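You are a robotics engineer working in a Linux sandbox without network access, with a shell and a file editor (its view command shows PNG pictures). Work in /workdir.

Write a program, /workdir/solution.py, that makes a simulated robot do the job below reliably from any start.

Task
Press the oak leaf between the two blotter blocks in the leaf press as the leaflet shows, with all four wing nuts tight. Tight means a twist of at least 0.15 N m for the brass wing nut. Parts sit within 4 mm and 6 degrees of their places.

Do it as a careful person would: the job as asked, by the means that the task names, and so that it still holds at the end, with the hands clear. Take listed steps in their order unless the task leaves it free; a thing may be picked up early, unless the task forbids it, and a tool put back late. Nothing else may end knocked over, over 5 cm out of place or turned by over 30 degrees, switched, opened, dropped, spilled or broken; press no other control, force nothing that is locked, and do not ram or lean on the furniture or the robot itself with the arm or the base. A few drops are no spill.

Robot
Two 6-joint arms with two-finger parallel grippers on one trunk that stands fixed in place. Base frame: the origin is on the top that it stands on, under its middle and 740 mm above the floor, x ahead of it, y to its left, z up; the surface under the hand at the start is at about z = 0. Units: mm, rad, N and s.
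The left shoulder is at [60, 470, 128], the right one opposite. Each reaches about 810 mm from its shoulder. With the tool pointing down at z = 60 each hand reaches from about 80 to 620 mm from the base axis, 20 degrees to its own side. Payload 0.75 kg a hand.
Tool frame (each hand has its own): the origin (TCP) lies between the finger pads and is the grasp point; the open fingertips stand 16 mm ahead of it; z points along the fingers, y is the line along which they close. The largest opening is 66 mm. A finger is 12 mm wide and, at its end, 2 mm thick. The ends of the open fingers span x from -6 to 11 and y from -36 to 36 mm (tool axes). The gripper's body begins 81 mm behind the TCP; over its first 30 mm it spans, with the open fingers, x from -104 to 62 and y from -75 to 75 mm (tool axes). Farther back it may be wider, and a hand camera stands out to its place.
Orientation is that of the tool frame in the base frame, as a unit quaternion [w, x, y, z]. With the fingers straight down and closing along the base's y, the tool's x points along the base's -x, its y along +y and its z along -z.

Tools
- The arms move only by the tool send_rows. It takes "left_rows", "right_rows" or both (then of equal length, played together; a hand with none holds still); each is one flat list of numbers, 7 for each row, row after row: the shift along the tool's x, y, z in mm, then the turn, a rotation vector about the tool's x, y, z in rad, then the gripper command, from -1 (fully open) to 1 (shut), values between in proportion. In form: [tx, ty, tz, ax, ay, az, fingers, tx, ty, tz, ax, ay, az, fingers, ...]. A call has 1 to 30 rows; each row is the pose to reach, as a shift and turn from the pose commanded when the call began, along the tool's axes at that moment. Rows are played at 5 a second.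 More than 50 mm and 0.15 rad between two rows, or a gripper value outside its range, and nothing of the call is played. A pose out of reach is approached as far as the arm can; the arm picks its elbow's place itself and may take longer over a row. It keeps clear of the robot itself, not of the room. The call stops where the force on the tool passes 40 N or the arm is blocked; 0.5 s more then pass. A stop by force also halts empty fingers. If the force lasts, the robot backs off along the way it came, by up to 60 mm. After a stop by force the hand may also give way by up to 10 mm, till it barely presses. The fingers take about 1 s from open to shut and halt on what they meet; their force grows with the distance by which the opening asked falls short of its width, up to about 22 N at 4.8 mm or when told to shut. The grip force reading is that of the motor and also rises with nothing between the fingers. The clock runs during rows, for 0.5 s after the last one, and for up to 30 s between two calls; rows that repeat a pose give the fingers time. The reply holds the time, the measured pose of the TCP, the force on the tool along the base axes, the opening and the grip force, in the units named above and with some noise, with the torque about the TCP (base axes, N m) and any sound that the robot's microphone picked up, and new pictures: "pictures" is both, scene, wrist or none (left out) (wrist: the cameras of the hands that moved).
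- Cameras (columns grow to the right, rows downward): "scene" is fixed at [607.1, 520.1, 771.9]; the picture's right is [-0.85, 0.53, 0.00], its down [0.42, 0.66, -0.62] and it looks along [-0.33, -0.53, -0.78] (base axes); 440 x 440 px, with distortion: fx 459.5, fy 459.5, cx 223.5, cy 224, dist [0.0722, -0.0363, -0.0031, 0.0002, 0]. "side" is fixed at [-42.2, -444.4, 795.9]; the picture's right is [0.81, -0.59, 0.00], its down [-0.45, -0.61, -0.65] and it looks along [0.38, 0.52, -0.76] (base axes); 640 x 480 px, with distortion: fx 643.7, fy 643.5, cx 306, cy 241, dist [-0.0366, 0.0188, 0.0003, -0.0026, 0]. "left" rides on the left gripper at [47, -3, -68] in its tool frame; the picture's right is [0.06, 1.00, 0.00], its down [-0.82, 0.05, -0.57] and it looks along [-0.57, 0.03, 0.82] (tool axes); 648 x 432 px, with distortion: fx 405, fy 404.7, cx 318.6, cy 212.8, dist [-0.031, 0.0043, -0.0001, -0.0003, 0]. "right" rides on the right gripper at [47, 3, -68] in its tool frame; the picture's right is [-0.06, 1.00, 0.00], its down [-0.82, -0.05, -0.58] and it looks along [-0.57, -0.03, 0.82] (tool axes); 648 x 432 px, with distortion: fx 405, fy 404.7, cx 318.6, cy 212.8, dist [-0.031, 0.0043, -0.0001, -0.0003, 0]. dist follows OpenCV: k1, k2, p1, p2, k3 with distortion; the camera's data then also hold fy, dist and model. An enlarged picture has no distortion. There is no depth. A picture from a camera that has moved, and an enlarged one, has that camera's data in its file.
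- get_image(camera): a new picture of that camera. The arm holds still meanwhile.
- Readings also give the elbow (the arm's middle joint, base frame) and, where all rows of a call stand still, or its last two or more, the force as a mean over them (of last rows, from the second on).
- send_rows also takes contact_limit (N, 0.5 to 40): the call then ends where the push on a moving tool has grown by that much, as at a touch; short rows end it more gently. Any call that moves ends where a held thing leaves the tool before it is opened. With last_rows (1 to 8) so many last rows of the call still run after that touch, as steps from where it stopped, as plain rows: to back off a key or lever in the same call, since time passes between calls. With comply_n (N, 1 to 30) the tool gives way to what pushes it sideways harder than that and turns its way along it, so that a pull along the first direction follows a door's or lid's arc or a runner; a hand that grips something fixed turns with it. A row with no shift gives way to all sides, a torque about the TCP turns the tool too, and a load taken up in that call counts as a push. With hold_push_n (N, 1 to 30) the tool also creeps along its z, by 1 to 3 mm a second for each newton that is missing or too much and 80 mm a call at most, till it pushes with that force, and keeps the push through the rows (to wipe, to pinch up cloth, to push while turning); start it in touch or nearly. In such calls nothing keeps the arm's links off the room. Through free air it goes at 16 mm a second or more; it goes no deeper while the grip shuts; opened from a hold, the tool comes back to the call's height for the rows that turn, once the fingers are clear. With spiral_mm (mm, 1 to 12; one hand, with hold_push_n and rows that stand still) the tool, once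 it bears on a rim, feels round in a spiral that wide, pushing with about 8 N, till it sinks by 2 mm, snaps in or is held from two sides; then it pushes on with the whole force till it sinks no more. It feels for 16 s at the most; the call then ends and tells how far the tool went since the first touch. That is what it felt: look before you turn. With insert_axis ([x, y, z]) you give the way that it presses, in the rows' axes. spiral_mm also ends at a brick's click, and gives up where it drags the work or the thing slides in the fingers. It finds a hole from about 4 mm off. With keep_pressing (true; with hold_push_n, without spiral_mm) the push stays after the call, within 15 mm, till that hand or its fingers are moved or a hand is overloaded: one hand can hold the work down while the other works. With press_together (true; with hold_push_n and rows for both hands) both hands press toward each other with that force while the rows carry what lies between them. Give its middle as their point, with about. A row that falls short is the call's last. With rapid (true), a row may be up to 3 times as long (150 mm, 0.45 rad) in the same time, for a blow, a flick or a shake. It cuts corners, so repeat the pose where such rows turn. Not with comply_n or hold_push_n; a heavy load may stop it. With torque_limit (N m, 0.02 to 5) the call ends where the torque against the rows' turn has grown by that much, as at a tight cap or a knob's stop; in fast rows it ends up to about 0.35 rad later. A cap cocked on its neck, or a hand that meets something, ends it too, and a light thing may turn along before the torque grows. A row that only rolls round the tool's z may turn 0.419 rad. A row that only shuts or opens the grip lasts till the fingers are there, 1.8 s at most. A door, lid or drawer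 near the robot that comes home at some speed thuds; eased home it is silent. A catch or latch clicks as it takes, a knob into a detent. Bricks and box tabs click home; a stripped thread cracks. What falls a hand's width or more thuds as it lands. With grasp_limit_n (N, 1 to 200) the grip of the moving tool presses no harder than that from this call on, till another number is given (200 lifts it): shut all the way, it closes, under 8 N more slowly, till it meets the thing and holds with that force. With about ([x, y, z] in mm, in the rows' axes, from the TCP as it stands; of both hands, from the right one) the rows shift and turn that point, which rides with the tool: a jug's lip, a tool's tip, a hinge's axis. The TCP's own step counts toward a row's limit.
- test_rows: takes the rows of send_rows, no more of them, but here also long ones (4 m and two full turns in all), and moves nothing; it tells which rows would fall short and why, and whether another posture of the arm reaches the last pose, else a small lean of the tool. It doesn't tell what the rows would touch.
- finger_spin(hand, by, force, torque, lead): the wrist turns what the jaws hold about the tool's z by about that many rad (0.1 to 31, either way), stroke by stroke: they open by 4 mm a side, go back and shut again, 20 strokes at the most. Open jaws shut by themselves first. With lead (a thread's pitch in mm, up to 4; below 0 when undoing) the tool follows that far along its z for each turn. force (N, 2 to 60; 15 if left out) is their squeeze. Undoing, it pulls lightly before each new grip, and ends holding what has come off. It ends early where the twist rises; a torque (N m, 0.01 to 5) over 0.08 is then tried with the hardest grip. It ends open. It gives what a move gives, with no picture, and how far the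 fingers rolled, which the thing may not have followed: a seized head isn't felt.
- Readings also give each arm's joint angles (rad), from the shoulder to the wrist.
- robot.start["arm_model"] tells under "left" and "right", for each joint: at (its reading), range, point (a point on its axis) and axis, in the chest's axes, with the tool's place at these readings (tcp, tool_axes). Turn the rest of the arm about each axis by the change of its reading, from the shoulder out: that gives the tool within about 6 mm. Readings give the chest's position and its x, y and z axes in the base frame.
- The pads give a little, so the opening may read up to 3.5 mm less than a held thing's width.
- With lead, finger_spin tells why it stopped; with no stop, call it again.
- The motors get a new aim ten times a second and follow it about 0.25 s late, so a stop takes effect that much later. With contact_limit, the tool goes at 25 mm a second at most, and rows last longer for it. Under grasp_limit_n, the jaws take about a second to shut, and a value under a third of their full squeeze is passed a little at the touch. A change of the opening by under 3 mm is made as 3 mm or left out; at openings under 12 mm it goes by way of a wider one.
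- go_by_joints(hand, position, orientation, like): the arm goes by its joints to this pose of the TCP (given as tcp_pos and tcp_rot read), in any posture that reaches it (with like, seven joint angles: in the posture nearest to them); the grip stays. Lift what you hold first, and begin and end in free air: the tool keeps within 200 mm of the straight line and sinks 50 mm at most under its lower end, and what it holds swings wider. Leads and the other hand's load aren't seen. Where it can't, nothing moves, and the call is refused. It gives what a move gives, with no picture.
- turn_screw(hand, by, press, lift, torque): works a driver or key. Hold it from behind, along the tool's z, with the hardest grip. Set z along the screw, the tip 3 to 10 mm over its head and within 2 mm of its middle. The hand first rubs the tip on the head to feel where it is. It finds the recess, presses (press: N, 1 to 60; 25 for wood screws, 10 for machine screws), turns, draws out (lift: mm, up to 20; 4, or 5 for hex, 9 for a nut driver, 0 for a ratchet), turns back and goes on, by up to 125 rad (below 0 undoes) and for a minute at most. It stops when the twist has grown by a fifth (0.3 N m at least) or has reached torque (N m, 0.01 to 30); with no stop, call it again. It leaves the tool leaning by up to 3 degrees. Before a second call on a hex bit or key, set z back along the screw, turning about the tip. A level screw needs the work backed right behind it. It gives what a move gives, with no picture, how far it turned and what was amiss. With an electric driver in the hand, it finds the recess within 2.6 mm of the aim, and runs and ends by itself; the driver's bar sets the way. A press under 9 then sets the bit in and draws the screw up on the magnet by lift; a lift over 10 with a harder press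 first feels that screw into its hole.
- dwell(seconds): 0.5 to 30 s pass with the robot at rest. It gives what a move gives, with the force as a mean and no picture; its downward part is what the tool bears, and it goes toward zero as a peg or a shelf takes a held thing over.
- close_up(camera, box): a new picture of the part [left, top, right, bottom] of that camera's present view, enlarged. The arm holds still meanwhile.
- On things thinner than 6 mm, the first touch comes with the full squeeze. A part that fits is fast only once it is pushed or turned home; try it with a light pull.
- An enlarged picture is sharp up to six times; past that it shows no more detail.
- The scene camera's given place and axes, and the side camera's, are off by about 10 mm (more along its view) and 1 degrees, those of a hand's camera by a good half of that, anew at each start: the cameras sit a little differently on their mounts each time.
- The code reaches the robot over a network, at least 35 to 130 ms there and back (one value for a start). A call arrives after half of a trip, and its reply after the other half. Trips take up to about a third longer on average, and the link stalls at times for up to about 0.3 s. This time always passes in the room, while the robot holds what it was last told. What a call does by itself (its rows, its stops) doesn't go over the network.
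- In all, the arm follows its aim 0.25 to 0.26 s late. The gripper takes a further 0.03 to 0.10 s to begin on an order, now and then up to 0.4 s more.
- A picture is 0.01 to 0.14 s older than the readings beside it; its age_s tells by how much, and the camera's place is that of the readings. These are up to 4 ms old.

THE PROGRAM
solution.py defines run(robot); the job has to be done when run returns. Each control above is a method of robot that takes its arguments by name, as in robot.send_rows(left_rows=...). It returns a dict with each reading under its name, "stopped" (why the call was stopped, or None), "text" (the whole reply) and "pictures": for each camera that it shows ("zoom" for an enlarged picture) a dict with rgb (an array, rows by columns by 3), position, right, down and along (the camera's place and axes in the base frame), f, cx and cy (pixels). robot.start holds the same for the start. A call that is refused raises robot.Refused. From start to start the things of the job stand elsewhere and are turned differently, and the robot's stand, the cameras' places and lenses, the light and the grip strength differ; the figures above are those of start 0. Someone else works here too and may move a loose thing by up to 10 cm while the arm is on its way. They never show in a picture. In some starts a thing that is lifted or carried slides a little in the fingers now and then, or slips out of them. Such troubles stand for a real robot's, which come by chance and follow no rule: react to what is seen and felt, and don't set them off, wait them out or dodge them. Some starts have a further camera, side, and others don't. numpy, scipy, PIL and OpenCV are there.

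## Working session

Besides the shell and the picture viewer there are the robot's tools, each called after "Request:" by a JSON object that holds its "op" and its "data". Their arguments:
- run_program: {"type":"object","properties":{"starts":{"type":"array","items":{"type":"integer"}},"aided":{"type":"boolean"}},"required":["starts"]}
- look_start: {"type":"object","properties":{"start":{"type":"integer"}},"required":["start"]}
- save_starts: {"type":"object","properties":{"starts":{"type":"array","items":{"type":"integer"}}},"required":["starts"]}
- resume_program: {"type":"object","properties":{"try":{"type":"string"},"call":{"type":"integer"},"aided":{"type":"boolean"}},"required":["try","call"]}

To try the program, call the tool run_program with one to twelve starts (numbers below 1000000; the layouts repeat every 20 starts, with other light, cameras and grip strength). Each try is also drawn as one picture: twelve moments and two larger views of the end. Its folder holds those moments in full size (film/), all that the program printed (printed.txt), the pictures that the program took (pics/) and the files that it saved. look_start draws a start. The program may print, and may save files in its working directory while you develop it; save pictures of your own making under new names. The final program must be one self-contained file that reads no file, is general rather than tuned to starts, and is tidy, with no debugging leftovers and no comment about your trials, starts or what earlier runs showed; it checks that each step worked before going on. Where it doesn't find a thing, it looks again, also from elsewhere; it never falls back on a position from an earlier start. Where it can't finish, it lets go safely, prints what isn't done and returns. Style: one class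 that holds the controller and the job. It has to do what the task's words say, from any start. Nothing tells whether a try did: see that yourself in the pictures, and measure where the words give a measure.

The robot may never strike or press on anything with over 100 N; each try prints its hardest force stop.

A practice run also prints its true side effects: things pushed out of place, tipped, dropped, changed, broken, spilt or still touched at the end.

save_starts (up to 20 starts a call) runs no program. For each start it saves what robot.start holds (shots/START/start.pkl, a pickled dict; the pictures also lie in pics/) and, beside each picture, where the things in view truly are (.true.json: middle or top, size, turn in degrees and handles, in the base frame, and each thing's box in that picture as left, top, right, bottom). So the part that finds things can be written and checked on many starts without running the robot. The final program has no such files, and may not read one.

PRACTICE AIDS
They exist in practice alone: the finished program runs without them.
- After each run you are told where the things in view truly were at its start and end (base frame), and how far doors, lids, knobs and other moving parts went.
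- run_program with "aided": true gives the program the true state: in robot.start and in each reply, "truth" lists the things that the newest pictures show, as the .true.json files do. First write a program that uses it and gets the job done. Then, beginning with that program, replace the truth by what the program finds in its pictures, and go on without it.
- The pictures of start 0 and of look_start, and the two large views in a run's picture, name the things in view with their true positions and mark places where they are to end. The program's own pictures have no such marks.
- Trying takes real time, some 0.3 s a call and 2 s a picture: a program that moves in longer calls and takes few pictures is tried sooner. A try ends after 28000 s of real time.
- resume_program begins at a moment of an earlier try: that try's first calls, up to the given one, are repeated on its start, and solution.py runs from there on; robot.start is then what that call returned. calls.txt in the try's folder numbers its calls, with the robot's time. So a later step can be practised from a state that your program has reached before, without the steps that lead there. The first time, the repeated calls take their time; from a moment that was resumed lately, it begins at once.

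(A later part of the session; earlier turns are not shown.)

```bash
cd /workdir; cat p6_job.py
```

```text
    # --------------------------------------------------------------------------- handling

    def over_press(self, points):
        return (abs(apply(inv(self.base), points)[..., :2]) < [105, 55]).all(-1)

    def floor(self, point):
        """The height of what lies under a point."""
        return self.top()[2, 3] if self.over_press(point) else BOARD_TOP

    def holds(self, arm, slack=0):
        """Whether the fingers are as far apart as their load is wide."""
        grip = arm.load.grip
        return max(0 if grip.rough else grip.width - 5.5 - slack, .8) < arm.gap < grip.width + 3

    def take(self, arm, part, grip):
        """Pick up a part, with the hand in front of it."""
        self.set_gap(arm, grip.opening)
        self.move(arm, part.T @ grip.T @ shift(z=-14))
        self.approach(arm, part.T @ grip.T, .7)
        if grip.push:
            self.send(arm, [inverse(arm, forward(arm, arm.command) @ shift(z=grip.push), arm.command)] * 3)
        LOG(" at", untwist(inv(part.T @ grip.T) @ self.tool(arm))[:3])
        self.set_gap(arm, SHUT, grasp_limit_n=part.squeeze)
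        part.grip, part.held, arm.load = grip, inv(self.tool(arm)) @ part.T, part
        LOG(" gap", arm.gap, grip.width)
        if not self.holds(arm):
            arm.load = None
            raise Trouble(f"the fingers missed the {part.name}")
        self.lift(arm, 22)

    def inspect(self, arm):
        """Measure how the load sits in the fingers, and return the view of all else."""
        view, part = self.look(arm), arm.load
        fits = []
        for deeper in (0, 4, 8):
            if not fits or best(fits).share < .65:
                guess = view.tool @ shift(z=-deeper) @ part.held
                fits += [fit([view], part.model, guess, [3, 3, 2, .06, .06, .06], WIDE, shift(x, y) @ guess)
                         for x, y in product((-3, 0, 3), repeat=2)]
        found, guess = best(fits), view.tool @ part.held
        LOG(" held", part.name, round(found.share, 2), untwist(inv(guess) @ found.T) * [1, 1, 1, 57, 57, 57], arm.gap)
        if found.share < .35 or not self.holds(arm, 4):
            raise Trouble(f"the {part.name} has slipped")
        part.held = inv(view.tool) @ found.T
        return hide(view, apply(found.T, part.points))

    def release(self, arm, height, back=0):
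        """Open the fingers a little, draw them back and take the hand up."""
        arm.load = None
        gap = arm.gap
        for more in (4.5, 11):  # in two steps, as a light part may spring aside
            self.set_gap(arm, min(gap + more, OPEN), grasp_limit_n=200)
        if back:
            self.move(arm, self.tool(arm) @ shift(z=-back), speed=.3)
        self.lift(arm, 12, .3)
        self.lift(arm, height - 12, 1)

    def put_back(self, arm):
        """Put the load back where it was taken, unless it is a nut that sits on its stud."""
        part, T = arm.load, self.tool(arm)
        if not self.holds(arm, 8):
            way = (part.T - T)[:2, 3]  # the hand went on a little after it lost the part
            part.T = shift(*T[:2, 3] + way * 45 / max(norm(way), 45), BASE_TOP)
            self.fallen += [part.T[:3, 3]] * (part.model is nut_model)
        elif all(norm(T[:3, 3] - self.tip(stud)) > 32 for stud in self.mounted):
            self.lift(arm, max(130 - T[2, 3], 5))
            self.cross(arm, shift(z=25) @ part.T @ inv(part.held))
            with suppress(Trouble):
                self.approach(arm, shift(z=2) @ part.T @ inv(part.held), 1)
            self.anchor(arm)

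    def withdraw(self):
        """Free the hands and take them away."""
        for arm in self.arms:
            if not arm.parked:
                self.anchor(arm)
                if arm.load:
                    self.put_back(arm)
                self.release(arm, 40, 15)
                self.park(arm)

    def recover(self):
        """Free the hands, and look anew for what may have moved."""
        self.withdraw()
        self.loose = []
        if self.calibrated:
            with suppress(Trouble):  # a fallen part may cover it
                self.find_press(self.nearest(self.base[:3, 3]))

    # -------------------------------------------------------------------------- the press

    def fit_press(self, view, base):
        """Fit the press as it is now to a view, beginning with the base at this pose."""
        rise = inv(self.base) @ self.top()
        if self.closed():
            view = hide(view, *[apply(base @ T, NUT_POINTS) for T in self.mounted.values()])
            found = fit([view], plate_model, base @ rise, [5, 5, .2, .005, .005, .04], WIDE)
            found.T[2, 3] = self.top()[2, 3]
        else:
            view = hide(view, *[apply(base @ rise, box_points(74, 28, rise[2, 3]))] * bool(self.stack))
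            found, rise = fit([view], base_model, base, [5, 5, 3, .01, .01, .04], WIDE), np.eye(4)
        found.T = levelled(found.T) @ inv(rise)
        return found

    def refit_press(self, view, support=30):
        """Correct the press's pose by a view, and tell whether the view shows it well enough."""
        found = self.fit_press(view, self.base)
        LOG(" press", round(found.share, 2), round(found.support), untwist(inv(self.base) @ found.T)[[0, 1, 2, 5]] * [1, 1, 1, 57])
        shown = found.share > (.55 if self.closed() else .42) and found.support > support
        if shown:
            self.base = found.T
        return shown

    def find_press(self, arm):
        """Find the press again, which may have been moved."""
        model, z = (plate_model, self.top()[2, 3]) if self.closed() else (base_model, BASE_TOP)
        for place in [self.base[:2, 3]] + MIDDLE:
            view = self.overlook(arm, (*place, z), 270)
            fits = [self.fit_press(view, self.base)]
            if fits[0].share < .75:
                fits += [self.fit_press(view, shift(z=self.base[2, 3] - z) @ same_way(guess, self.base))
                         for guess in candidates(view, model, (*place, z), 4)]
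            found = best(fits)
            moved = norm(found.T[:2, 3] - self.base[:2, 3])
            LOG(" find press", round(found.share, 2), round(found.support), show(found.T))
            if found.share > (.6 if moved > 4 else .45) and found.support > 80:
                for part in self.stack:
                    part.T = found.T @ inv(self.base) @ part.T
                self.base, self.origin = found.T, found.T[:2, 3] if moved > 20 else self.origin
                return
        raise Trouble("the press was not found")

    # ------------------------------------------------------------------ finding flat parts

    def ranked(self, part, views, guesses, spread, share):
        """The fits to views that may be this part and not a thing like it, the likeliest first."""
        others = [self.base] + [other.T for other in self.parts
                                if other is not part and other.model is part.model and other.T is not None]
        near = (self.base if part.T is None else part.T)[:3, 3]
        whole = len(views) * sum(len(group[0]) for group in part.model(np.array([0, 0, 1e4])))
        fits = [fit(views, part.model, guess, spread, (32,) * (len(views) > 1) + WIDE[1:]) for guess in guesses]
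        fits = sorted((found for found in fits if found.share > share and found.support > .65 * share * whole),
                      key=lambda found: norm(found.T[:3, 3] - near) / 1200 + .15 * tilt_of(found.T)
                      - found.support / whole)
        return [found for k, found in enumerate(fits)
                if not any(norm((rival.T - found.T)[:3, 3]) < 15 for rival in fits[:k] * (len(views) > 1))
                and not any((abs(untwist(inv(same_way(T, found.T)) @ found.T))
                             < [90, 12, 5.5, .2, .1, .2]).all() for T in others)]

    def find_level(self, part, view, place):
        """The pose of a flat part that lies level in a view, or None."""
        guesses = candidates(view, part.model, place, 4, part.period)
        fits = self.ranked(part, [view], guesses, [8, 8, 8, .04, .04, .08], .75)
        LOG("  level", ["%.2f %d %.3f" % (f.share, f.support, tilt_of(f.T)) for f in fits[:2]])
        return levelled(fits[0].T) if fits and tilt_of(fits[0].T) < .06 else None

    def find_slanted(self, part, views, place):
        """The pose of a flat part that lies anyhow in two views, or None."""
        spread, guesses = [20, 20, 20, .3, .3, .2], []
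        for view in views:
            poses = candidates(view, part.model, place, 4, part.period)
            poses += slanted_candidates(view, part.model, place, part.period)
            guesses += [found.T for found in self.ranked(part, [view], poses, spread, .35)[:8]]
        fits = self.ranked(part, views, guesses, spread, .65)
        LOG("  slanted", ["%.2f %d" % (f.share, f.support) for f in fits[:4]])
        if not fits:
            return None
        return levelled(fits[0].T) if tilt_of(fits[0].T) < .05 else fits[0].T

    def find_near(self, arm, part, place):
        """The pose of a flat part that shows around a place, or None."""
        view = self.overlook(arm, place, 300)
        T = None if self.doubt else self.find_level(part, view, place)
        if T is None:
            T = self.find_slanted(part, [view, self.overlook(arm, place, 300, view)], place)
        return T

    def find(self, arm, part):
        """Search for a flat part, first where it was last seen."""
        places = [(x, y * arm.side, part.rest) for x, y in SIDE]
        if part.T is not None:
            places = [part.T[:3, 3], self.top()[:3, 3]] + places
        for place in places:
            T = self.find_near(arm, part, place)
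            if T is not None and norm(T[:3, 3] - place) > 70:  # look again with it in the middle
                T = self.find_near(arm, part, T[:3, 3])
            if T is not None:
                part.T, part.home = T, levelled(T) if part.home is None else part.home
                LOG(part.name, show(T))
                return
        raise Trouble(f"the {part.name} was not found")

    def take_stock(self):
        """See where the blotters and the leaf lie. The leaflet stands beyond them."""
        for part in self.parts[:3]:
            self.find(self.left, part)
            self.wall = max(self.wall, min(part.T[0, 3] + 65, 510))
        self.doubt = False

    # ---------------------------------------------------------------- handling flat parts

    def edge_grips(self, part, handles):
        """The grips across a flat part at these handles, each with how bad it is."""
        for x, z, width in handles:
            ends = apply(part.T, [(x, width / 2, z), (x, -width / 2, z)])
            depth = np.clip(min(end[2] - self.floor(end) for end in ends) + 1, 2, part.depth)
            push = 5 * (part.model is leaf_model and depth < part.depth)
            for yaw in np.arange(0, 2 * np.pi, np.pi / 12 if part.model is plate_model else np.pi):
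                for lean in np.radians([0, 10, -10, 20, -20, 30, -30, 38]):
                    yield (make_grip(grasp((x, 0, z), yaw, lean, depth, 4), width, push),
                           8 * abs(lean) + abs(np.sin(yaw)) + abs(x) / 15)

    def face_grips(self, part):
        """The grips on both faces of a flat part, over one of its long edges, each with how bad it is."""
        for (x, _, width), side in product(part.handles, (1, -1)):
            edge = shift(x, side * width / 2, -part.thickness / 2) @ turn(x=-side * np.pi / 2)
            for yaw, lean in product((0, np.pi), np.radians([0, 20, -20])):
                yield (make_grip(edge @ grasp((0, 0, 0), yaw, lean, 11), part.thickness, side=side),
                       2 + 4 * abs(lean) + abs(x) / 15)

    def plan_carry(self, arm, part):
        """The best grip and the best way round for a part on the stack, if it can go there at once."""
        plans = []
        for grip, bad in self.edge_grips(part, part.handles[:1]):
            for place in (shift(z=part.thickness), level(0, 0, part.thickness, np.pi)):
                poses = [shift(z=z) @ T @ grip.T for T in (part.T, self.top() @ place) for z in (7, 40)]
                cost = bad + sum(strain(arm, T)[1] for T in poses)
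                if cost < np.inf and all(self.room(T, 66, 0) > -3 for T in poses):
                    plans.append((cost, grip, place))
        return min(plans, key=lambda plan: plan[0])[1:] if plans else None

    def plan_rescue(self, arm, part):
        """The best grip for a part that lies badly and the pose in which to let it go, if there is one."""
        plans, half = [], part.points[:, 1].max()
        on_blotter = part.model is leaf_model and self.floor(part.T[:3, 3]) > BASE_TOP + 5
        grips = list(self.edge_grips(part, part.handles))
        for grip, bad in grips + list(self.face_grips(part)) * (part.model is not plate_model):
            poses = [part.T @ grip.T @ shift(z=-back) for back in (0, 10, 25, 45)]
            bad += sum(strain(arm, T)[1] for T in poses[::3]) + 4 * (np.pi - tilt_of(poses[0]))**2
            bad += 6 * tries(part, grip.T[:3, 3])
            bad += 9 * (on_blotter and grip.opening > 56)  # the fingers would close on the blotter
            if bad == np.inf:
                continue
            room = min(self.room(T, grip.opening, min(BOARD_TOP, part.T[2, 3] - part.thickness)) for T in poses)
            bad += min(room + 1, 0)**2 / 3
            for way in [np.eye(4), FLIP] * int(room > -4.5):
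                goal = part.home @ way
                if grip.side:  # slanted, so that it falls flat on the stack
                    goal = (self.top() @ way @ shift(y=-grip.side * half) @ turn(x=grip.side * .65)
                            @ shift(0, grip.side * half, part.thickness))
                cost = bad + strain(arm, goal @ grip.T)[1]
                if cost < np.inf and self.room(shift(z=5) @ goal @ grip.T, grip.opening) > 0:
                    plans.append((cost, grip, goal))
        LOG(" rescue", ["%.1f %d %d" % (p[0], p[1].side, p[1].T[0, 3]) for p in sorted(plans, key=lambda plan: plan[0])[:12:2]])
        return min(plans, key=lambda plan: plan[0])[1:] if plans else None

    def nudge(self, arm, part):
        """Push a part away from the press by its edge, with the fingers shut."""
        x, y, _ = apply(inv(self.base), part.T[:3, 3])
        outward, plans = self.base[:2, :2] @ [x if abs(x) > 105 else .7 * x, y], []
        for point, tangent in part.model(np.array([0, 0, 1e4]))[0][0].reshape(-1, 2, 3):
            way = np.cross([0, 0, 1], part.T[:3, :3] @ tangent)
            tips = apply(part.T, point * [1, 1, 0] - [0, 0, 4 + part.thickness / 3]) - 7 * way
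            bad = abs(point @ tangent) / 15 - 9 * way[:2] @ outward / norm(outward) + 2 * tries(part, point)
            for yaw, lean in product((np.pi / 2, -np.pi / 2), (0, .35)):
                T = grasp(tips, np.arctan2(way[1], way[0]) + yaw, lean, 0, 4)
                ends = [T, shift(*(36 + 3 * part.thickness) * way) @ T]
                cost = bad + 6 * lean + sum(strain(arm, end)[1] for end in ends)
                if cost < np.inf and all(self.room(shift(z=4) @ end, 0, -9) > 0 for end in ends):
                    plans.append((cost, point, *ends))
        if not plans:
            raise Trouble(f"the {part.name} lies out of reach")
        _, point, begin, end = min(plans, key=lambda plan: plan[0])
        part.tried.append(point)
        self.travel(arm, shift(z=50) @ begin)
        self.set_gap(arm, SHUT, grasp_limit_n=200)
        self.approach(arm, shift(z=6) @ begin, 1)
        self.move(arm, begin, end, speed=.25)
        LOG(" nudged", (inv(part.T) @ begin)[:3, 3], (end - begin)[:3, 3], (self.tool(arm) - end)[:3, 3])
        self.lift(arm, 50)

    def fetch(self, arm, part, grip):
        """Pick up a flat part, after a close look unless that would show it edge on."""
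        part.tried.append(grip.T[:3, 3])
        self.travel(arm, part.T @ grip.T @ shift(z=-45))
        if not grip.side:
            found = fit([self.look(arm)], part.model, part.T, [5, 5, 2, .015, .015, .05], WIDE)
            LOG(" refit", round(found.share, 2), round(found.support), untwist(inv(part.T) @ found.T) * [1, 1, 1, 57, 57, 57])
            if found.share < (.6 if len(part.tried) < 3 else .4):
                raise Trouble(f"the {part.name} has moved")
            part.T = levelled(found.T) if tilt_of(part.T) < .01 else found.T
        self.take(arm, part, grip)
        part.tried = []

    def rescue(self, arm, part):
        """Take a part that has fallen or sits badly to where it can be gripped well."""
        plan = self.plan_rescue(arm, part)
        if plan is None or (len(part.tried) % 4 == 3 and not self.over_press(part.T[:3, 3])):
            return self.nudge(arm, part)
        grip, goal = plan
        self.fetch(arm, part, grip)
        part.T = goal
        self.lift(arm, 30)
        self.travel(arm, shift(z=30) @ goal @ inv(part.held))
        if not grip.side:
            with suppress(Trouble):  # as a part that hangs aslant has to be put down, too
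                self.inspect(arm)
        self.approach(arm, shift(z=2) @ goal @ inv(part.held), 1)
        self.release(arm, 40, 25 * abs(grip.side))

    def check(self, arm, part):
        """Look at a part that was put down, and add it to the stack if it sits well."""
        self.set_gap(arm, OPEN)
        view = self.look(arm)
        found = best(fit([view], part.model, part.T, [4, 4, 3, .01, .01, .05], reaches, part.T @ shift(y=y))
                     for y in (0, -4, 4) for reaches in (WIDE, WIDE[3:]))
        if not self.refit_press(hide(view, apply(found.T, part.points))):
            raise Trouble("the press is not where it was")
        error = untwist(inv(self.top() @ part.place) @ found.T)
        LOG(" check", round(found.share, 2), error[[0, 1, 2, 5]] * [1, 1, 1, 57])
        if found.share < .7 or norm(error[:2]) > min(2.3 + .5 * part.misses, 3.5) or abs(error[5]) > .07:
            part.misses += 1
            raise Trouble(f"the {part.name} does not sit in its place")
        self.stack.append(part)

    def review(self, arm):
        """Make sure that the uppermost part in the press still sits well."""
        if self.stack:
            self.find_press(arm)
            self.stack[-1].misses += 1
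            self.check(arm, self.stack.pop())
        self.doubt = False

    def lay(self, arm, part):
        """Lay the blotter or leaf in the hand on the stack."""
        over = shift(z=self.tip(0)[2] + 16 - self.top()[2, 3]) @ self.top() @ part.place @ inv(part.held)
        aside = self.base[:2, 1] * np.sign(self.base[:2, 1] @ (arm.shoulder - self.base[:3, 3])[:2])
        self.travel(arm, shift(*55 * aside) @ over)
        found = self.fit_press(self.inspect(arm), self.base)
        LOG(" aside", round(found.share, 2), round(found.support), untwist(inv(self.base) @ found.T)[[0, 1, 5]] * [1, 1, 57])
        if found.share < .4 or norm(found.T[:3, 3] - self.base[:3, 3]) > 8:
            raise Trouble("the press is not where it was")
        self.move(arm, over, shift(z=13) @ self.top() @ part.place @ inv(part.held), speed=.7)
        if not self.refit_press(self.inspect(arm), 12):
            raise Trouble("the press is not where it was")
        lowest = apply(inv(part.held), np.vstack(finger_solids(arm.gap)))[:, 2].min()
        goal = shift(z=2 + max(-lowest - part.thickness, 0)) @ self.top() @ part.place
        self.approach(arm, goal @ inv(part.held))
        LOG(" put", untwist(inv(goal) @ self.tool(arm) @ part.held) * [1, 1, 1, 57, 57, 57])
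        part.T = self.top() @ part.place
        self.release(arm, 55)
        self.check(arm, part)

    def close(self, arm, plate):
        """Lower the top plate in the hand over the studs."""
        def height():
            return (self.tool(arm) @ plate.held - seat)[2, 3]

        seat, studs = self.top() @ plate.place, self.tip(0)[2] - self.top()[2, 3]
        self.travel(arm, shift(z=studs + 16) @ seat @ inv(plate.held))
        self.inspect(arm)
        self.approach(arm, shift(z=studs + 5) @ seat @ inv(plate.held), .4)
        LOG(" over", untwist(inv(seat) @ self.tool(arm) @ plate.held) * [1, 1, 1, 57, 57, 57])
        self.lift(arm, -10, .15)
        LOG(" in", untwist(inv(seat) @ self.tool(arm) @ plate.held) * [1, 1, 1, 57, 57, 57])
        self.move(arm, shift(z=1.5) @ seat @ inv(plate.held), speed=.15)
        LOG(" seat", untwist(inv(seat) @ self.tool(arm) @ plate.held) * [1, 1, 1, 57, 57, 57])
        if 7 < height() < studs + 4:  # it rests on the studs, so feel round for them
            self.anchor(arm)
            self.play(arm, [[0, 0, 0, 0, 0, 0, SHUT]] * 3, hold_push_n=6, spiral_mm=6,
                      insert_axis=(-self.tool(arm)[2, :3]).tolist())
            self.anchor(arm)
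            LOG(" felt", untwist(inv(seat) @ self.tool(arm) @ plate.held) * [1, 1, 1, 57, 57, 57])
        if height() > 7:
            raise Trouble("the top plate did not go over the studs")
        plate.T = seat
        self.release(arm, 50)
        found = fit([self.overlook(arm, seat[:3, 3], 250)], plate_model, seat, [4, 4, 4, .04, .04, .04], WIDE)
        LOG(" plate", round(found.share, 2), untwist(inv(seat) @ found.T) * [1, 1, 1, 57, 57, 57])
        if found.share < .55 or not self.accept_plate(plate, found.T):
            raise Trouble("the top plate does not lie flat on the blotter")

    def accept_plate(self, plate, T):
        """Add the top plate to the stack if it lies flat on it at this pose, and tell whether it does."""
        T = same_way(T, self.base)
        error = untwist(inv(self.top() @ shift(z=plate.thickness)) @ T)
        if (abs(error) < [12, 12, 4, .06, .06, .1]).all():
            self.stack.append(plate)
            self.base = level(*T[:2, 3], self.base[2, 3], yaw_of(T))
        return self.closed()

    def add_part(self, part):
        """Take the next flat part a step further on its way into the press."""
        arm = self.right if part.model is plate_model else self.left
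        if arm is self.right and not self.doubt:
            self.find_press(arm)
        self.find(arm, part)
        if arm is self.right and self.accept_plate(part, part.T):
            return
        plan = self.plan_carry(arm, part)
        if plan is None or self.over_press(apply(part.T, part.points)).any() or tilt_of(part.T) > .5 or len(part.tried) > 1:
            self.doubt = True
            self.rescue(arm, part)
        elif self.doubt:
            self.review(arm)
        else:
            grip, part.place = plan
            self.fetch(arm, part, grip)
            (self.close if arm is self.right else self.lay)(arm, part)
```

```bash
cd /workdir; cat p7_nuts.py
```

```text
    # ------------------------------------------------------------------------------ reach

    def reach(self, arm, point):
        """How far the arm has to stretch to turn a nut at a point."""
        return stretch(arm, level(*point[:2], 97, 0) @ DOWN)

    def nearest(self, point):
        return min(self.arms, key=lambda arm: self.reach(arm, point))

    def arm_for(self, stud):
        """The arm that works at a stud: the right one, by the nuts, unless it is too far."""
        left, right = (self.reach(arm, self.tip(stud)) for arm in self.arms)
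        return self.right if right < max(left, 578) else self.left

    def farthest(self, base):
        return max(min(self.reach(arm, point) for arm in self.arms) for point in apply(base, STUDS))

    def pull(self):
        """The shift of the press that brings all its studs within reach, if one is needed."""
        if self.farthest(self.base) < 586 or len(self.mounted) == 4:
            return None
        shifts = [np.array([x, y, 0.]) for x, y in product(range(-42, 1, 2), range(-20, 21, 2))]
        shifts = [d for d in shifts if norm(self.base[:2, 3] + d[:2] - self.origin) < 41] + [np.zeros(3)]
        pull = min(shifts, key=lambda d: max(self.farthest(shift(*d) @ self.base) - 581, 0) + .05 * norm(d))
        return pull if norm(pull) > 5 else None

    def draw_near(self):
        """Pull the press a little towards the robot, by a stud."""
        pull, studs = self.pull(), [stud for stud in range(4) if stud not in self.mounted]
        stud = max(studs, key=lambda stud: pull @ self.tip(stud))
        point = self.tip(stud) * [1, 1, 0] + [0, 0, self.top()[2, 3] + 6]
        arm = self.nearest(point)
        grip = min((grasp(point, np.arctan2(d[1], d[0]), 0, 4) for d in (pull, -pull)),
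                   key=lambda T: strain(arm, T)[1])
        LOG("pull", pull, stud, arm.name, self.farthest(self.base))
        self.travel(arm, shift(z=50) @ grip)
        self.set_gap(arm, 30)
        self.approach(arm, grip, 1)
        self.set_gap(arm, SHUT, grasp_limit_n=200)
        if not 2 < arm.gap < 9:
            raise Trouble("the fingers missed the stud")
        begin = self.tool(arm)
        for more in range(0, 30, 4):  # the arm gives, so the aim leads until the press has followed
            self.move(arm, shift(*pull * (1 + more / norm(pull))) @ begin, speed=.25)
            short = pull - (self.tool(arm) - begin)[:3, 3] * [1, 1, 0]
            LOG(" short", short)
            if short @ pull < 4 * norm(pull):
                break
        self.base = shift(*pull - short) @ self.base
        self.send(arm, [arm.q + droop(arm, arm.q)[0]] * 2)
        self.release(arm, 50)
        self.find_press(arm)

    # ------------------------------------------------------------------------- loose nuts

    def fit_nut(self, view, point, floor):
        """The pose of the nut that stands or lies near a point, if there is one."""
        guesses = solid_candidates(view, nut_model, point, nut_poses(*point[:2], floor), 10, 3)
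        found = best(fit([view], nut_model, guess, [2, 2, 2, .15, .15, .15], (6, 4, 3, 3))
                     for score, guess in guesses if score > .55)
        LOG(*(("  nut?", round(guesses[0][0], 2), round(found.share, 2), show(found.T)) if found else ()))
        if found is None or found.share < .65:
            return None
        return levelled(found.T) if tilt_of(found.T) < .2 else found.T

    def misses(self, nut):
        """How often the fingers came for a nut at this place in vain."""
        return sum(norm((T - nut.T)[:3, 3]) < 30 for T in self.missed)

    def note_nuts(self, view):
        """Note the nuts in a view that are not known yet, be they beside the press or on it."""
        top = self.top()
        view = hide(view, apply(top, np.vstack([circle(*ring) for ring in KNOB])),
                    *[apply(self.base @ T, NUT_POINTS) for T in self.mounted.values()])
        around = hide(view, apply(top, box_points(105, 55, top[2, 3] - BOARD_TOP)))
        for seen, floor in ((around, BOARD_TOP), (view, top[2, 3])):
            for point in [point for point in spots(seen, floor + 8) if self.floor(point) == floor][:10]:
                T = self.fit_nut(seen, point, floor)
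                if T is None or any(norm((T - nut.T)[:2, 3]) < 15 for nut in self.loose):
                    continue
                stud = min(range(4), key=lambda stud: norm(T[:3, 3] - self.tip(stud)))
                if tilt_of(T) > .1 or norm(T[:2, 3] - self.tip(stud)[:2]) > 6:
                    self.loose.append(make_nut(T))
                elif stud not in self.mounted:
                    self.mounted[stud], self.turned[stud] = inv(self.base) @ T, max(self.turned[stud], FIRST_TURN)

    def find_nuts(self):
        """Search until there is a nut to go on with, first where one fell."""
        places = [(self.nearest(place), place[:2]) for place in self.fallen]
        places += [(self.right, (x, -y)) for x, y in [(385, 230)] + SIDE]
        places += [(arm, place) for place in [self.base[:2, 3]] + MIDDLE for arm in self.arms]
        places += [(self.left, place) for place in SIDE]
        mounted = len(self.mounted)
        for arm, place in places:
            self.note_nuts(self.overlook(arm, (*place, BOARD_TOP), 270))
            self.fallen = self.fallen[1:]
            if len(self.mounted) > mounted or any(self.misses(nut) < 3 for nut in self.loose):
                return
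        if not self.loose:
            raise Trouble("a wing nut was not found")

    def plan_pick(self, arm, T, grips):
        """The cost of the best of these grips on a nut at T, and that grip."""
        plans = []
        for grip, bad in grips:
            tool = T @ grip.T
            lean = np.pi - tilt_of(tool)
            if lean < .65:
                q, awkward = strain(arm, tool)
                cost = bad + awkward + strain(arm, shift(z=30) @ tool)[1] + (lean / .4)**2 + .1 * abs(q - arm.q)[5]
                if cost < np.inf and self.room(tool, grip.opening, -1) > -2:
                    alike = sum(norm(untwist(inv(other) @ tool) / [30, 30, 30, .5, .5, .5]) < 1 for other in self.missed)
                    sight = np.linspace(T[:3, 3], apply(shift(z=32) @ tool, arm.camera[:3, 3]), 20)
                    hidden = any(point[2] < self.floor(point) for point in sight[1:])
                    plans.append((cost + 5 * alike + 15 * hidden, grip))
        return min(plans, key=lambda plan: plan[0], default=(np.inf, None))

    def needed(self):
        """The arms that have a stud left without a nut."""
        return [arm for arm in self.arms
                if any(self.arm_for(stud) is arm for stud in range(4) if stud not in self.mounted)]

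    def plan_nut(self, nut):
        """The arm and the grip for a nut, and whether it can go on a stud with them."""
        for arm in self.needed() * int(tilt_of(nut.T) < .3 and self.misses(nut) < 3):
            grip = self.plan_pick(arm, nut.T, tip_grips(nut.T, [0]))[1]
            if grip:
                return arm, grip, True
        plans = [(*self.plan_pick(arm, nut.T, tip_grips(nut.T) + rough_grips(nut.T)), arm) for arm in self.arms]
        _, grip, arm = min(plans, key=lambda plan: plan[0] + 2 * plan[2].parked)
        if not grip:
            raise Trouble("a wing nut lies out of reach")
        return arm, grip, False

    def pick_nut(self, nut):
        """Pick up a nut after a close look. Tell with which arm, and whether it can go on a stud."""
        for looks in range(4):
            arm, grip, ready = self.plan_nut(nut)
            overs = [shift(z=z) @ nut.T @ grip.T for z in (32, 45, 60)]
            over = next((T for T in overs if self.room(T, OPEN) > 2), overs[-1])
            if looks and norm(untwist(inv(self.tool(arm)) @ over) / [12, 12, 12, .3, .3, .3]) < 1:
                break
            self.travel(arm, over)
            self.set_gap(arm, OPEN)
            floor = apply(nut.T, NUT_POINTS)[:, 2].min()
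            T = self.fit_nut(self.look(arm), np.r_[nut.T[:2, 3], floor + 8], floor)
            if T is None:
                self.missed.append(nut.T @ grip.T)
                raise Trouble("a wing nut is not where it was")
            nut.T = same_way(T, nut.T)
        LOG(" pick", arm.name, ready, grip.rough, show(nut.T @ grip.T), grip.width)
        self.missed.append(nut.T @ grip.T)
        self.take(arm, nut, grip)
        self.missed.pop()
        return arm, ready

    def standing(self, nut, spot):
        """The ways to stand a nut at a spot: their cost, its pose when let go and its pose at rest."""
        rest = spot @ shift(z=BOSS_HEIGHT)
        onward = min(self.plan_pick(arm, rest, tip_grips(rest, [0]))[0] + 3 * (arm is self.right)
                     for arm in self.needed())
        return [(onward + (tilt / .15)**2, shift(z=BOSS_RADIUS * abs(np.sin(tilt))) @ rest @ turn(x=tilt), rest)
                for tilt in np.radians([0, 10, -10, 20, -20])] * (not nut.grip.rough)

    def lying(self, nut, spot):
        """Likewise, the way to put a nut down at a spot as it lay."""
        attitude = pose(rotation=nut.T[:3, :3])
        rest = spot @ shift(z=-apply(attitude, NUT_POINTS)[:, 2].min()) @ attitude
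        onward = min(self.plan_pick(self.nearest(rest[:3, 3]), rest, tip_grips(rest))[0], 20)
        outward = abs((inv(self.top()) @ spot)[:2, 3] / [105, 55]).max()
        return [(onward + 12 * outward, shift(z=2) @ rest, rest)]

    def plan_put(self, arm, nut):
        """The best pose in which to let the held nut go on the top plate, and its pose at rest."""
        for ways in (self.standing, self.lying):
            plans = []
            for (x, y), yaw in product(STAGES, np.arange(0, 2 * np.pi, np.pi / 12)):
                spot = self.top() @ level(x, y, 0, yaw)
                room = min(norm(spot[:2, 3] - top[:2]) - radius for top, radius in self.posts())
                for cost, goal, rest in ways(nut, spot) if room > 20 else []:
                    T = goal @ inv(nut.held)
                    cost += 30 / room + strain(arm, T)[1] + strain(arm, shift(z=30) @ T)[1]
                    if cost < np.inf and self.room(T, nut.grip.opening) > 1:
                        plans.append((cost, goal, rest))
            if plans:
                return min(plans, key=lambda plan: plan[0])[1:]
        raise Trouble("there is no room for a wing nut on the top plate")

    def stage_nut(self, arm, nut):
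        """Put the nut in the hand on the top plate, wings up if the grip allows it."""
        if not nut.grip.rough:
            self.inspect(arm)
        goal, rest = self.plan_put(arm, nut)
        LOG(" stand", show(goal), show(goal @ inv(nut.held)), strain(arm, goal @ inv(nut.held)))
        self.travel(arm, shift(z=25) @ goal @ inv(nut.held))
        if not nut.grip.rough:
            self.inspect(arm)
        self.approach(arm, goal @ inv(nut.held), 1)
        LOG(" put", untwist(inv(goal) @ self.tool(arm) @ nut.held) * [1, 1, 1, 57, 57, 57])
        self.release(arm, 40)
        self.loose.append(make_nut(rest))

    def add_nut(self):
        """Take the next nut a step further: put it on the top plate, or start it on a stud."""
        nut = max(self.loose, key=lambda nut: 3 * (nut.T[2, 3] > BASE_TOP) + tilt_of(nut.T) - 2 * self.misses(nut))
        LOG("nut", show(nut.T))
        self.loose = [other for other in self.loose if other is not nut]
        self.fallen.insert(0, nut.T[:3, 3])
        arm, ready = self.pick_nut(nut)
        self.fallen.pop(0)
        (self.start_nut if ready else self.stage_nut)(arm, nut)

    # ---------------------------------------------------------------------- nuts on studs

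    def upright(self, arm, point, roll):
        """The tool's pose straight down at a point, with the last joint at this angle."""
        T = shift(*point) @ DOWN
        return T @ turn(z=roll - strain(arm, T)[0][5])

    def over_stud(self, arm, tip, height):
        """The tool's pose with the held nut's foot this high over a stud, wound back for turning."""
        foot = apply(arm.load.held, [0, 0, -BOSS_HEIGHT])
        return self.upright(arm, tip + [0, 0, height], -2.6) @ shift(*-foot)

    def locate_stud(self, arm, stud):
        """Measure the tip of a stud from two places beside each other, with a nut in the hand."""
        over, views = self.over_stud(arm, self.tip(stud), 32), []
        for T in (over @ shift(x=-25), over):
            self.travel(arm, T)
            views.append(self.inspect(arm))
            self.refit_press(views[-1], 15)
        guess = shift(*self.tip(stud))
        found = best(fit(views, stud_model, guess, [3, 3, .25, .001, .001, .001], (10, 8, 6, 4, 3, 3),
                         shift(x, y) @ guess) for x, y in product((-3, 0, 3), repeat=2))
        LOG(" stud", stud, round(found.share, 2), found.T[:3, 3] - self.tip(stud))
        if found.share < .55:
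            raise Trouble("the press is not where it was")
        return found.T[:3, 3]

    def start_nut(self, arm, nut):
        """Set the nut in the hand on a stud and give it its first turn."""
        stud = max((stud for stud in range(4) if stud not in self.mounted and self.arm_for(stud) is arm),
                   key=lambda stud: self.reach(arm, self.tip(stud)))
        self.inspect(arm)
        for push in (2, 2.5, 3, 4):
            tip = self.locate_stud(arm, stud)
            if tilt_of(nut.held @ DOWN) > .14:
                raise Trouble("a wing nut sits askew in the fingers")
            self.mounted[stud], self.turned[stud] = shift(*STUDS[stud, :2], STUD_HEIGHT + BOSS_HEIGHT - 2.5), 0
            self.sink(arm, self.over_stud(arm, tip, 0), 5, push)
            if self.sits(arm, tip, 2.4, 3) and self.first_turn(arm, stud) and self.sits(arm, tip, 4.5, -.5):
                self.mounted[stud] = self.mounted[stud] @ turn(z=yaw_of(inv(self.base) @ self.tool(arm) @ nut.held))
                self.release(arm, 25)
                return
            LOG(" not rolled", arm.gap, self.turned[stud])
            self.roll(arm, -2.9 - arm.q[5])
            del self.mounted[stud]
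            if not self.holds(arm, 4):
                raise Trouble("a wing nut has slipped")
            self.lift(arm, 25)
        raise Trouble("a wing nut does not go on its stud")

    def sits(self, arm, tip, aside, above):
        """Whether the held nut shows upright, its foot no farther beside and above a stud's tip."""
        try:
            self.inspect(arm)
        except Trouble:
            return False
        foot = self.tool(arm) @ arm.load.held @ shift(z=-BOSS_HEIGHT)
        LOG(" sits", foot[:3, 3] - tip, "%.0f" % (57 * tilt_of(foot)))
        return norm(foot[:2, 3] - tip[:2]) < aside and foot[2, 3] < tip[2] + above and tilt_of(foot) < .17

    def first_turn(self, arm, stud):
        """Turn the nut in the hand, which bears on a stud, and tell whether it turned freely."""
        before = arm.q[5]
        stopped = self.roll(arm, FIRST_TURN, .3, torque_limit=.2)
        self.turned[stud] = arm.q[5] - before
        return not stopped

    def is_down(self, stud):
        """Whether the nut on a stud was last seen down at the top plate."""
        return (self.base @ self.mounted[stud])[2, 3] - BOSS_HEIGHT < self.top()[2, 3] + 3.7

    def sight_nut(self, arm, stud):
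        """Measure the nut on a stud, which also tells where the press has slid to."""
        view, guess = self.look(arm), self.base @ self.mounted[stud]
        poses = [guess @ turn(z=yaw) for yaw in np.arange(-9, 9) * np.pi / 18]
        found = best(fit([view], nut_model, T, [3, 3, 3, .03, .03, .3], (10, 6, 4, 3, 3))
                     for _, T in solid_candidates(view, nut_model, guess[:3, 3], poses, 8, 3))
        if found.share < .6 or tilt_of(found.T) > .1:
            LOG("  not seen", round(found.share, 2), untwist(inv(guess) @ found.T) * [1, 1, 1, 57, 57, 57])
            return False
        self.base = shift(*found.T[:2, 3] - guess[:2, 3]) @ self.base
        self.mounted[stud] = levelled(inv(self.base) @ found.T)
        self.turned[stud] -= yaw_of(inv(guess) @ found.T)
        LOG("  see", round(found.share, 2), untwist(inv(guess) @ found.T) * [1, 1, 1, 57, 57, 57], "high %.2f turned %.2f" % (found.T[2, 3] - 10 - self.top()[2, 3], self.turned[stud]))
        return True

    def spanner(self, arm, stud):
        """The tool's pose with a finger behind each wing of the nut on a stud, with room to turn it."""
        T = self.base @ self.mounted[stud]
        poses = [grasp(T[:3, 3], yaw_of(T) + yaw - .3, 0, -.5, 1) for yaw in (0, np.pi)]
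        return min(poses, key=lambda T: abs(strain(arm, T)[0][5] + 1.2))

    def visit(self, stud):
        """Bring an open hand down around the nut on a stud, and tell which arm it is."""
        arm = self.arm_for(stud)
        for attempt in range(2):
            if attempt:
                self.find_press(arm)
            self.travel(arm, shift(z=22) @ self.spanner(arm, stud))
            self.set_gap(arm, 48)
            if self.sight_nut(arm, stud):
                self.move(arm, shift(z=22) @ self.spanner(arm, stud))
                self.approach(arm, self.spanner(arm, stud), .6)
                if self.sight_nut(arm, stud):
                    return arm
                self.lift(arm, 30)
        del self.mounted[stud]
        raise Trouble("a wing nut is not on its stud")

    def feel_round(self, arm, angle):
        """Roll on in small steps, by this angle at most, and tell whether the twist rose to its goal."""
        twists = [0]
        while angle > 0 and np.mean(twists[-2:]) < TWIST:
            step = np.clip((TWIST + .05 - twists[-1]) / 4, .025, .1)
            if self.roll(arm, step):
                raise Trouble("the hand was stopped at a wing nut")
            angle -= step
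            twists.append(arm.twist)
        LOG("  twists", len(twists), twists[-12:], arm.gap)
        return np.mean(twists[-2:]) >= TWIST

    def stroke(self, arm, stud, angle, feeling):
        """Push a nut's wings round with the fingers' edges, and tell whether the nut resisted."""
        goal = self.spanner(arm, stud)
        if norm(untwist(inv(self.tool(arm)) @ goal) / [1.8, 1.8, 2.5, .1, .1, .1]) > 1:
            LOG("  centre", untwist(inv(self.tool(arm)) @ goal) * [1, 1, 1, 57, 57, 57])
            self.approach(arm, goal, .6)
        self.set_gap(arm, 20)
        if arm.gap > 22:
            raise Trouble("the fingers caught on a wing nut")
        before, angle = arm.q[5], min(angle + BACKLASH, 2.7 - arm.q[5])
        resisted = self.feel_round(arm, angle) if feeling else self.roll(arm, angle, .3, torque_limit=.15)
        angle = max(arm.q[5] - before - BACKLASH, 0)
        LOG("  turn %.2f" % angle, arm.gap, resisted, arm.twist)
        self.turned[stud] += angle
        self.mounted[stud] = shift(z=-PITCH * angle / (2 * np.pi)) @ self.mounted[stud] @ turn(z=-angle)
        self.roll(arm, -BACKLASH)
        self.set_gap(arm, 48)
        if not feeling:
            self.roll(arm, strain(arm, self.spanner(arm, stud))[0][5] - arm.q[5] - arm.offset[5])
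        if not self.sight_nut(arm, stud):
            raise Trouble("a wing nut is not where it was")
        return resisted

    def run_down(self, stud):
        """Turn a nut down until it is just above the top plate, which a single nut would tip."""
        arm, resisted = self.visit(stud), False
        for _ in range(14):
            if not resisted and self.turned[stud] < RUN_DOWN - .3:
                resisted = self.stroke(arm, stud, RUN_DOWN - self.turned[stud], False)
        self.lift(arm, 30)
        self.turned[stud] = RUN_DOWN
        if not resisted and not self.is_down(stud):
            self.loose.append(make_nut(self.base @ self.mounted.pop(stud)))
            self.turned[stud] = 0
            print("A wing nut has not taken the thread.")

    def tighten(self):
        """Turn the next nut, crosswise, a little further. If it gave way, the others are due again."""
        stud, self.rota = self.rota[0], self.rota[1:] + self.rota[:1]
        tight, self.tight = self.tight - {stud}, set()
        arm = self.visit(stud)
        before = self.turned[stud]
        resisted = self.stroke(arm, stud, 1.6, True)
        self.lift(arm, 30)
        LOG("  tighten", stud, "%.2f -> %.2f" % (before, self.turned[stud]), resisted)
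        if resisted and self.is_down(stud):
            self.tight = {stud} | (tight if self.turned[stud] - before < .25 else set())

    # ---------------------------------------------------------------------------- the job

    def next_step(self):
        """The step that is due, with its arguments, or None when the job is done."""
        if not self.calibrated:
            return self.survey,
        if any(part.home is None for part in self.parts[:3]):
            return self.take_stock,
        if self.pull() is not None:
            return self.draw_near,
        if not self.closed():
            return self.add_part, self.parts[len(self.stack)]
        for stud in self.mounted:
            if self.turned[stud] < RUN_DOWN - 3:
                return self.run_down, stud
        if len(self.mounted) < 4:
            return (self.add_nut if self.loose else self.find_nuts),
        if len(self.tight) < 4:
            return self.tighten,
        return None

    def undone(self):
        """What is left of the job, in words."""
        left = [f"the {part.name} is not in the press" for part in self.parts[len(self.stack):]]
        return left + [f"{4 - len(self.tight)} wing nuts are not tight"] * (len(self.tight) < 4)

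    def run(self):
        """Do the steps in their order. After a step that did not work, recover and try again."""
        in_a_row = 0
        for _ in range(120):
            try:
                if in_a_row:
                    self.recover()
                step = self.next_step()
                if step is None:
                    break
                self.checkpoint(step, in_a_row)
                step[0](*step[1:])
                in_a_row = 0
            except (Trouble, self.robot.Refused) as trouble:
                print("Trying again:", trouble)
                in_a_row, self.doubt = in_a_row + 1, True
                if in_a_row > 7:
                    break
        for _ in range(2):
            with suppress(Trouble, self.robot.Refused):
                self.withdraw()
        print("Not done: " + "; ".join(self.undone()) if self.undone() else "The leaf is pressed.")
```

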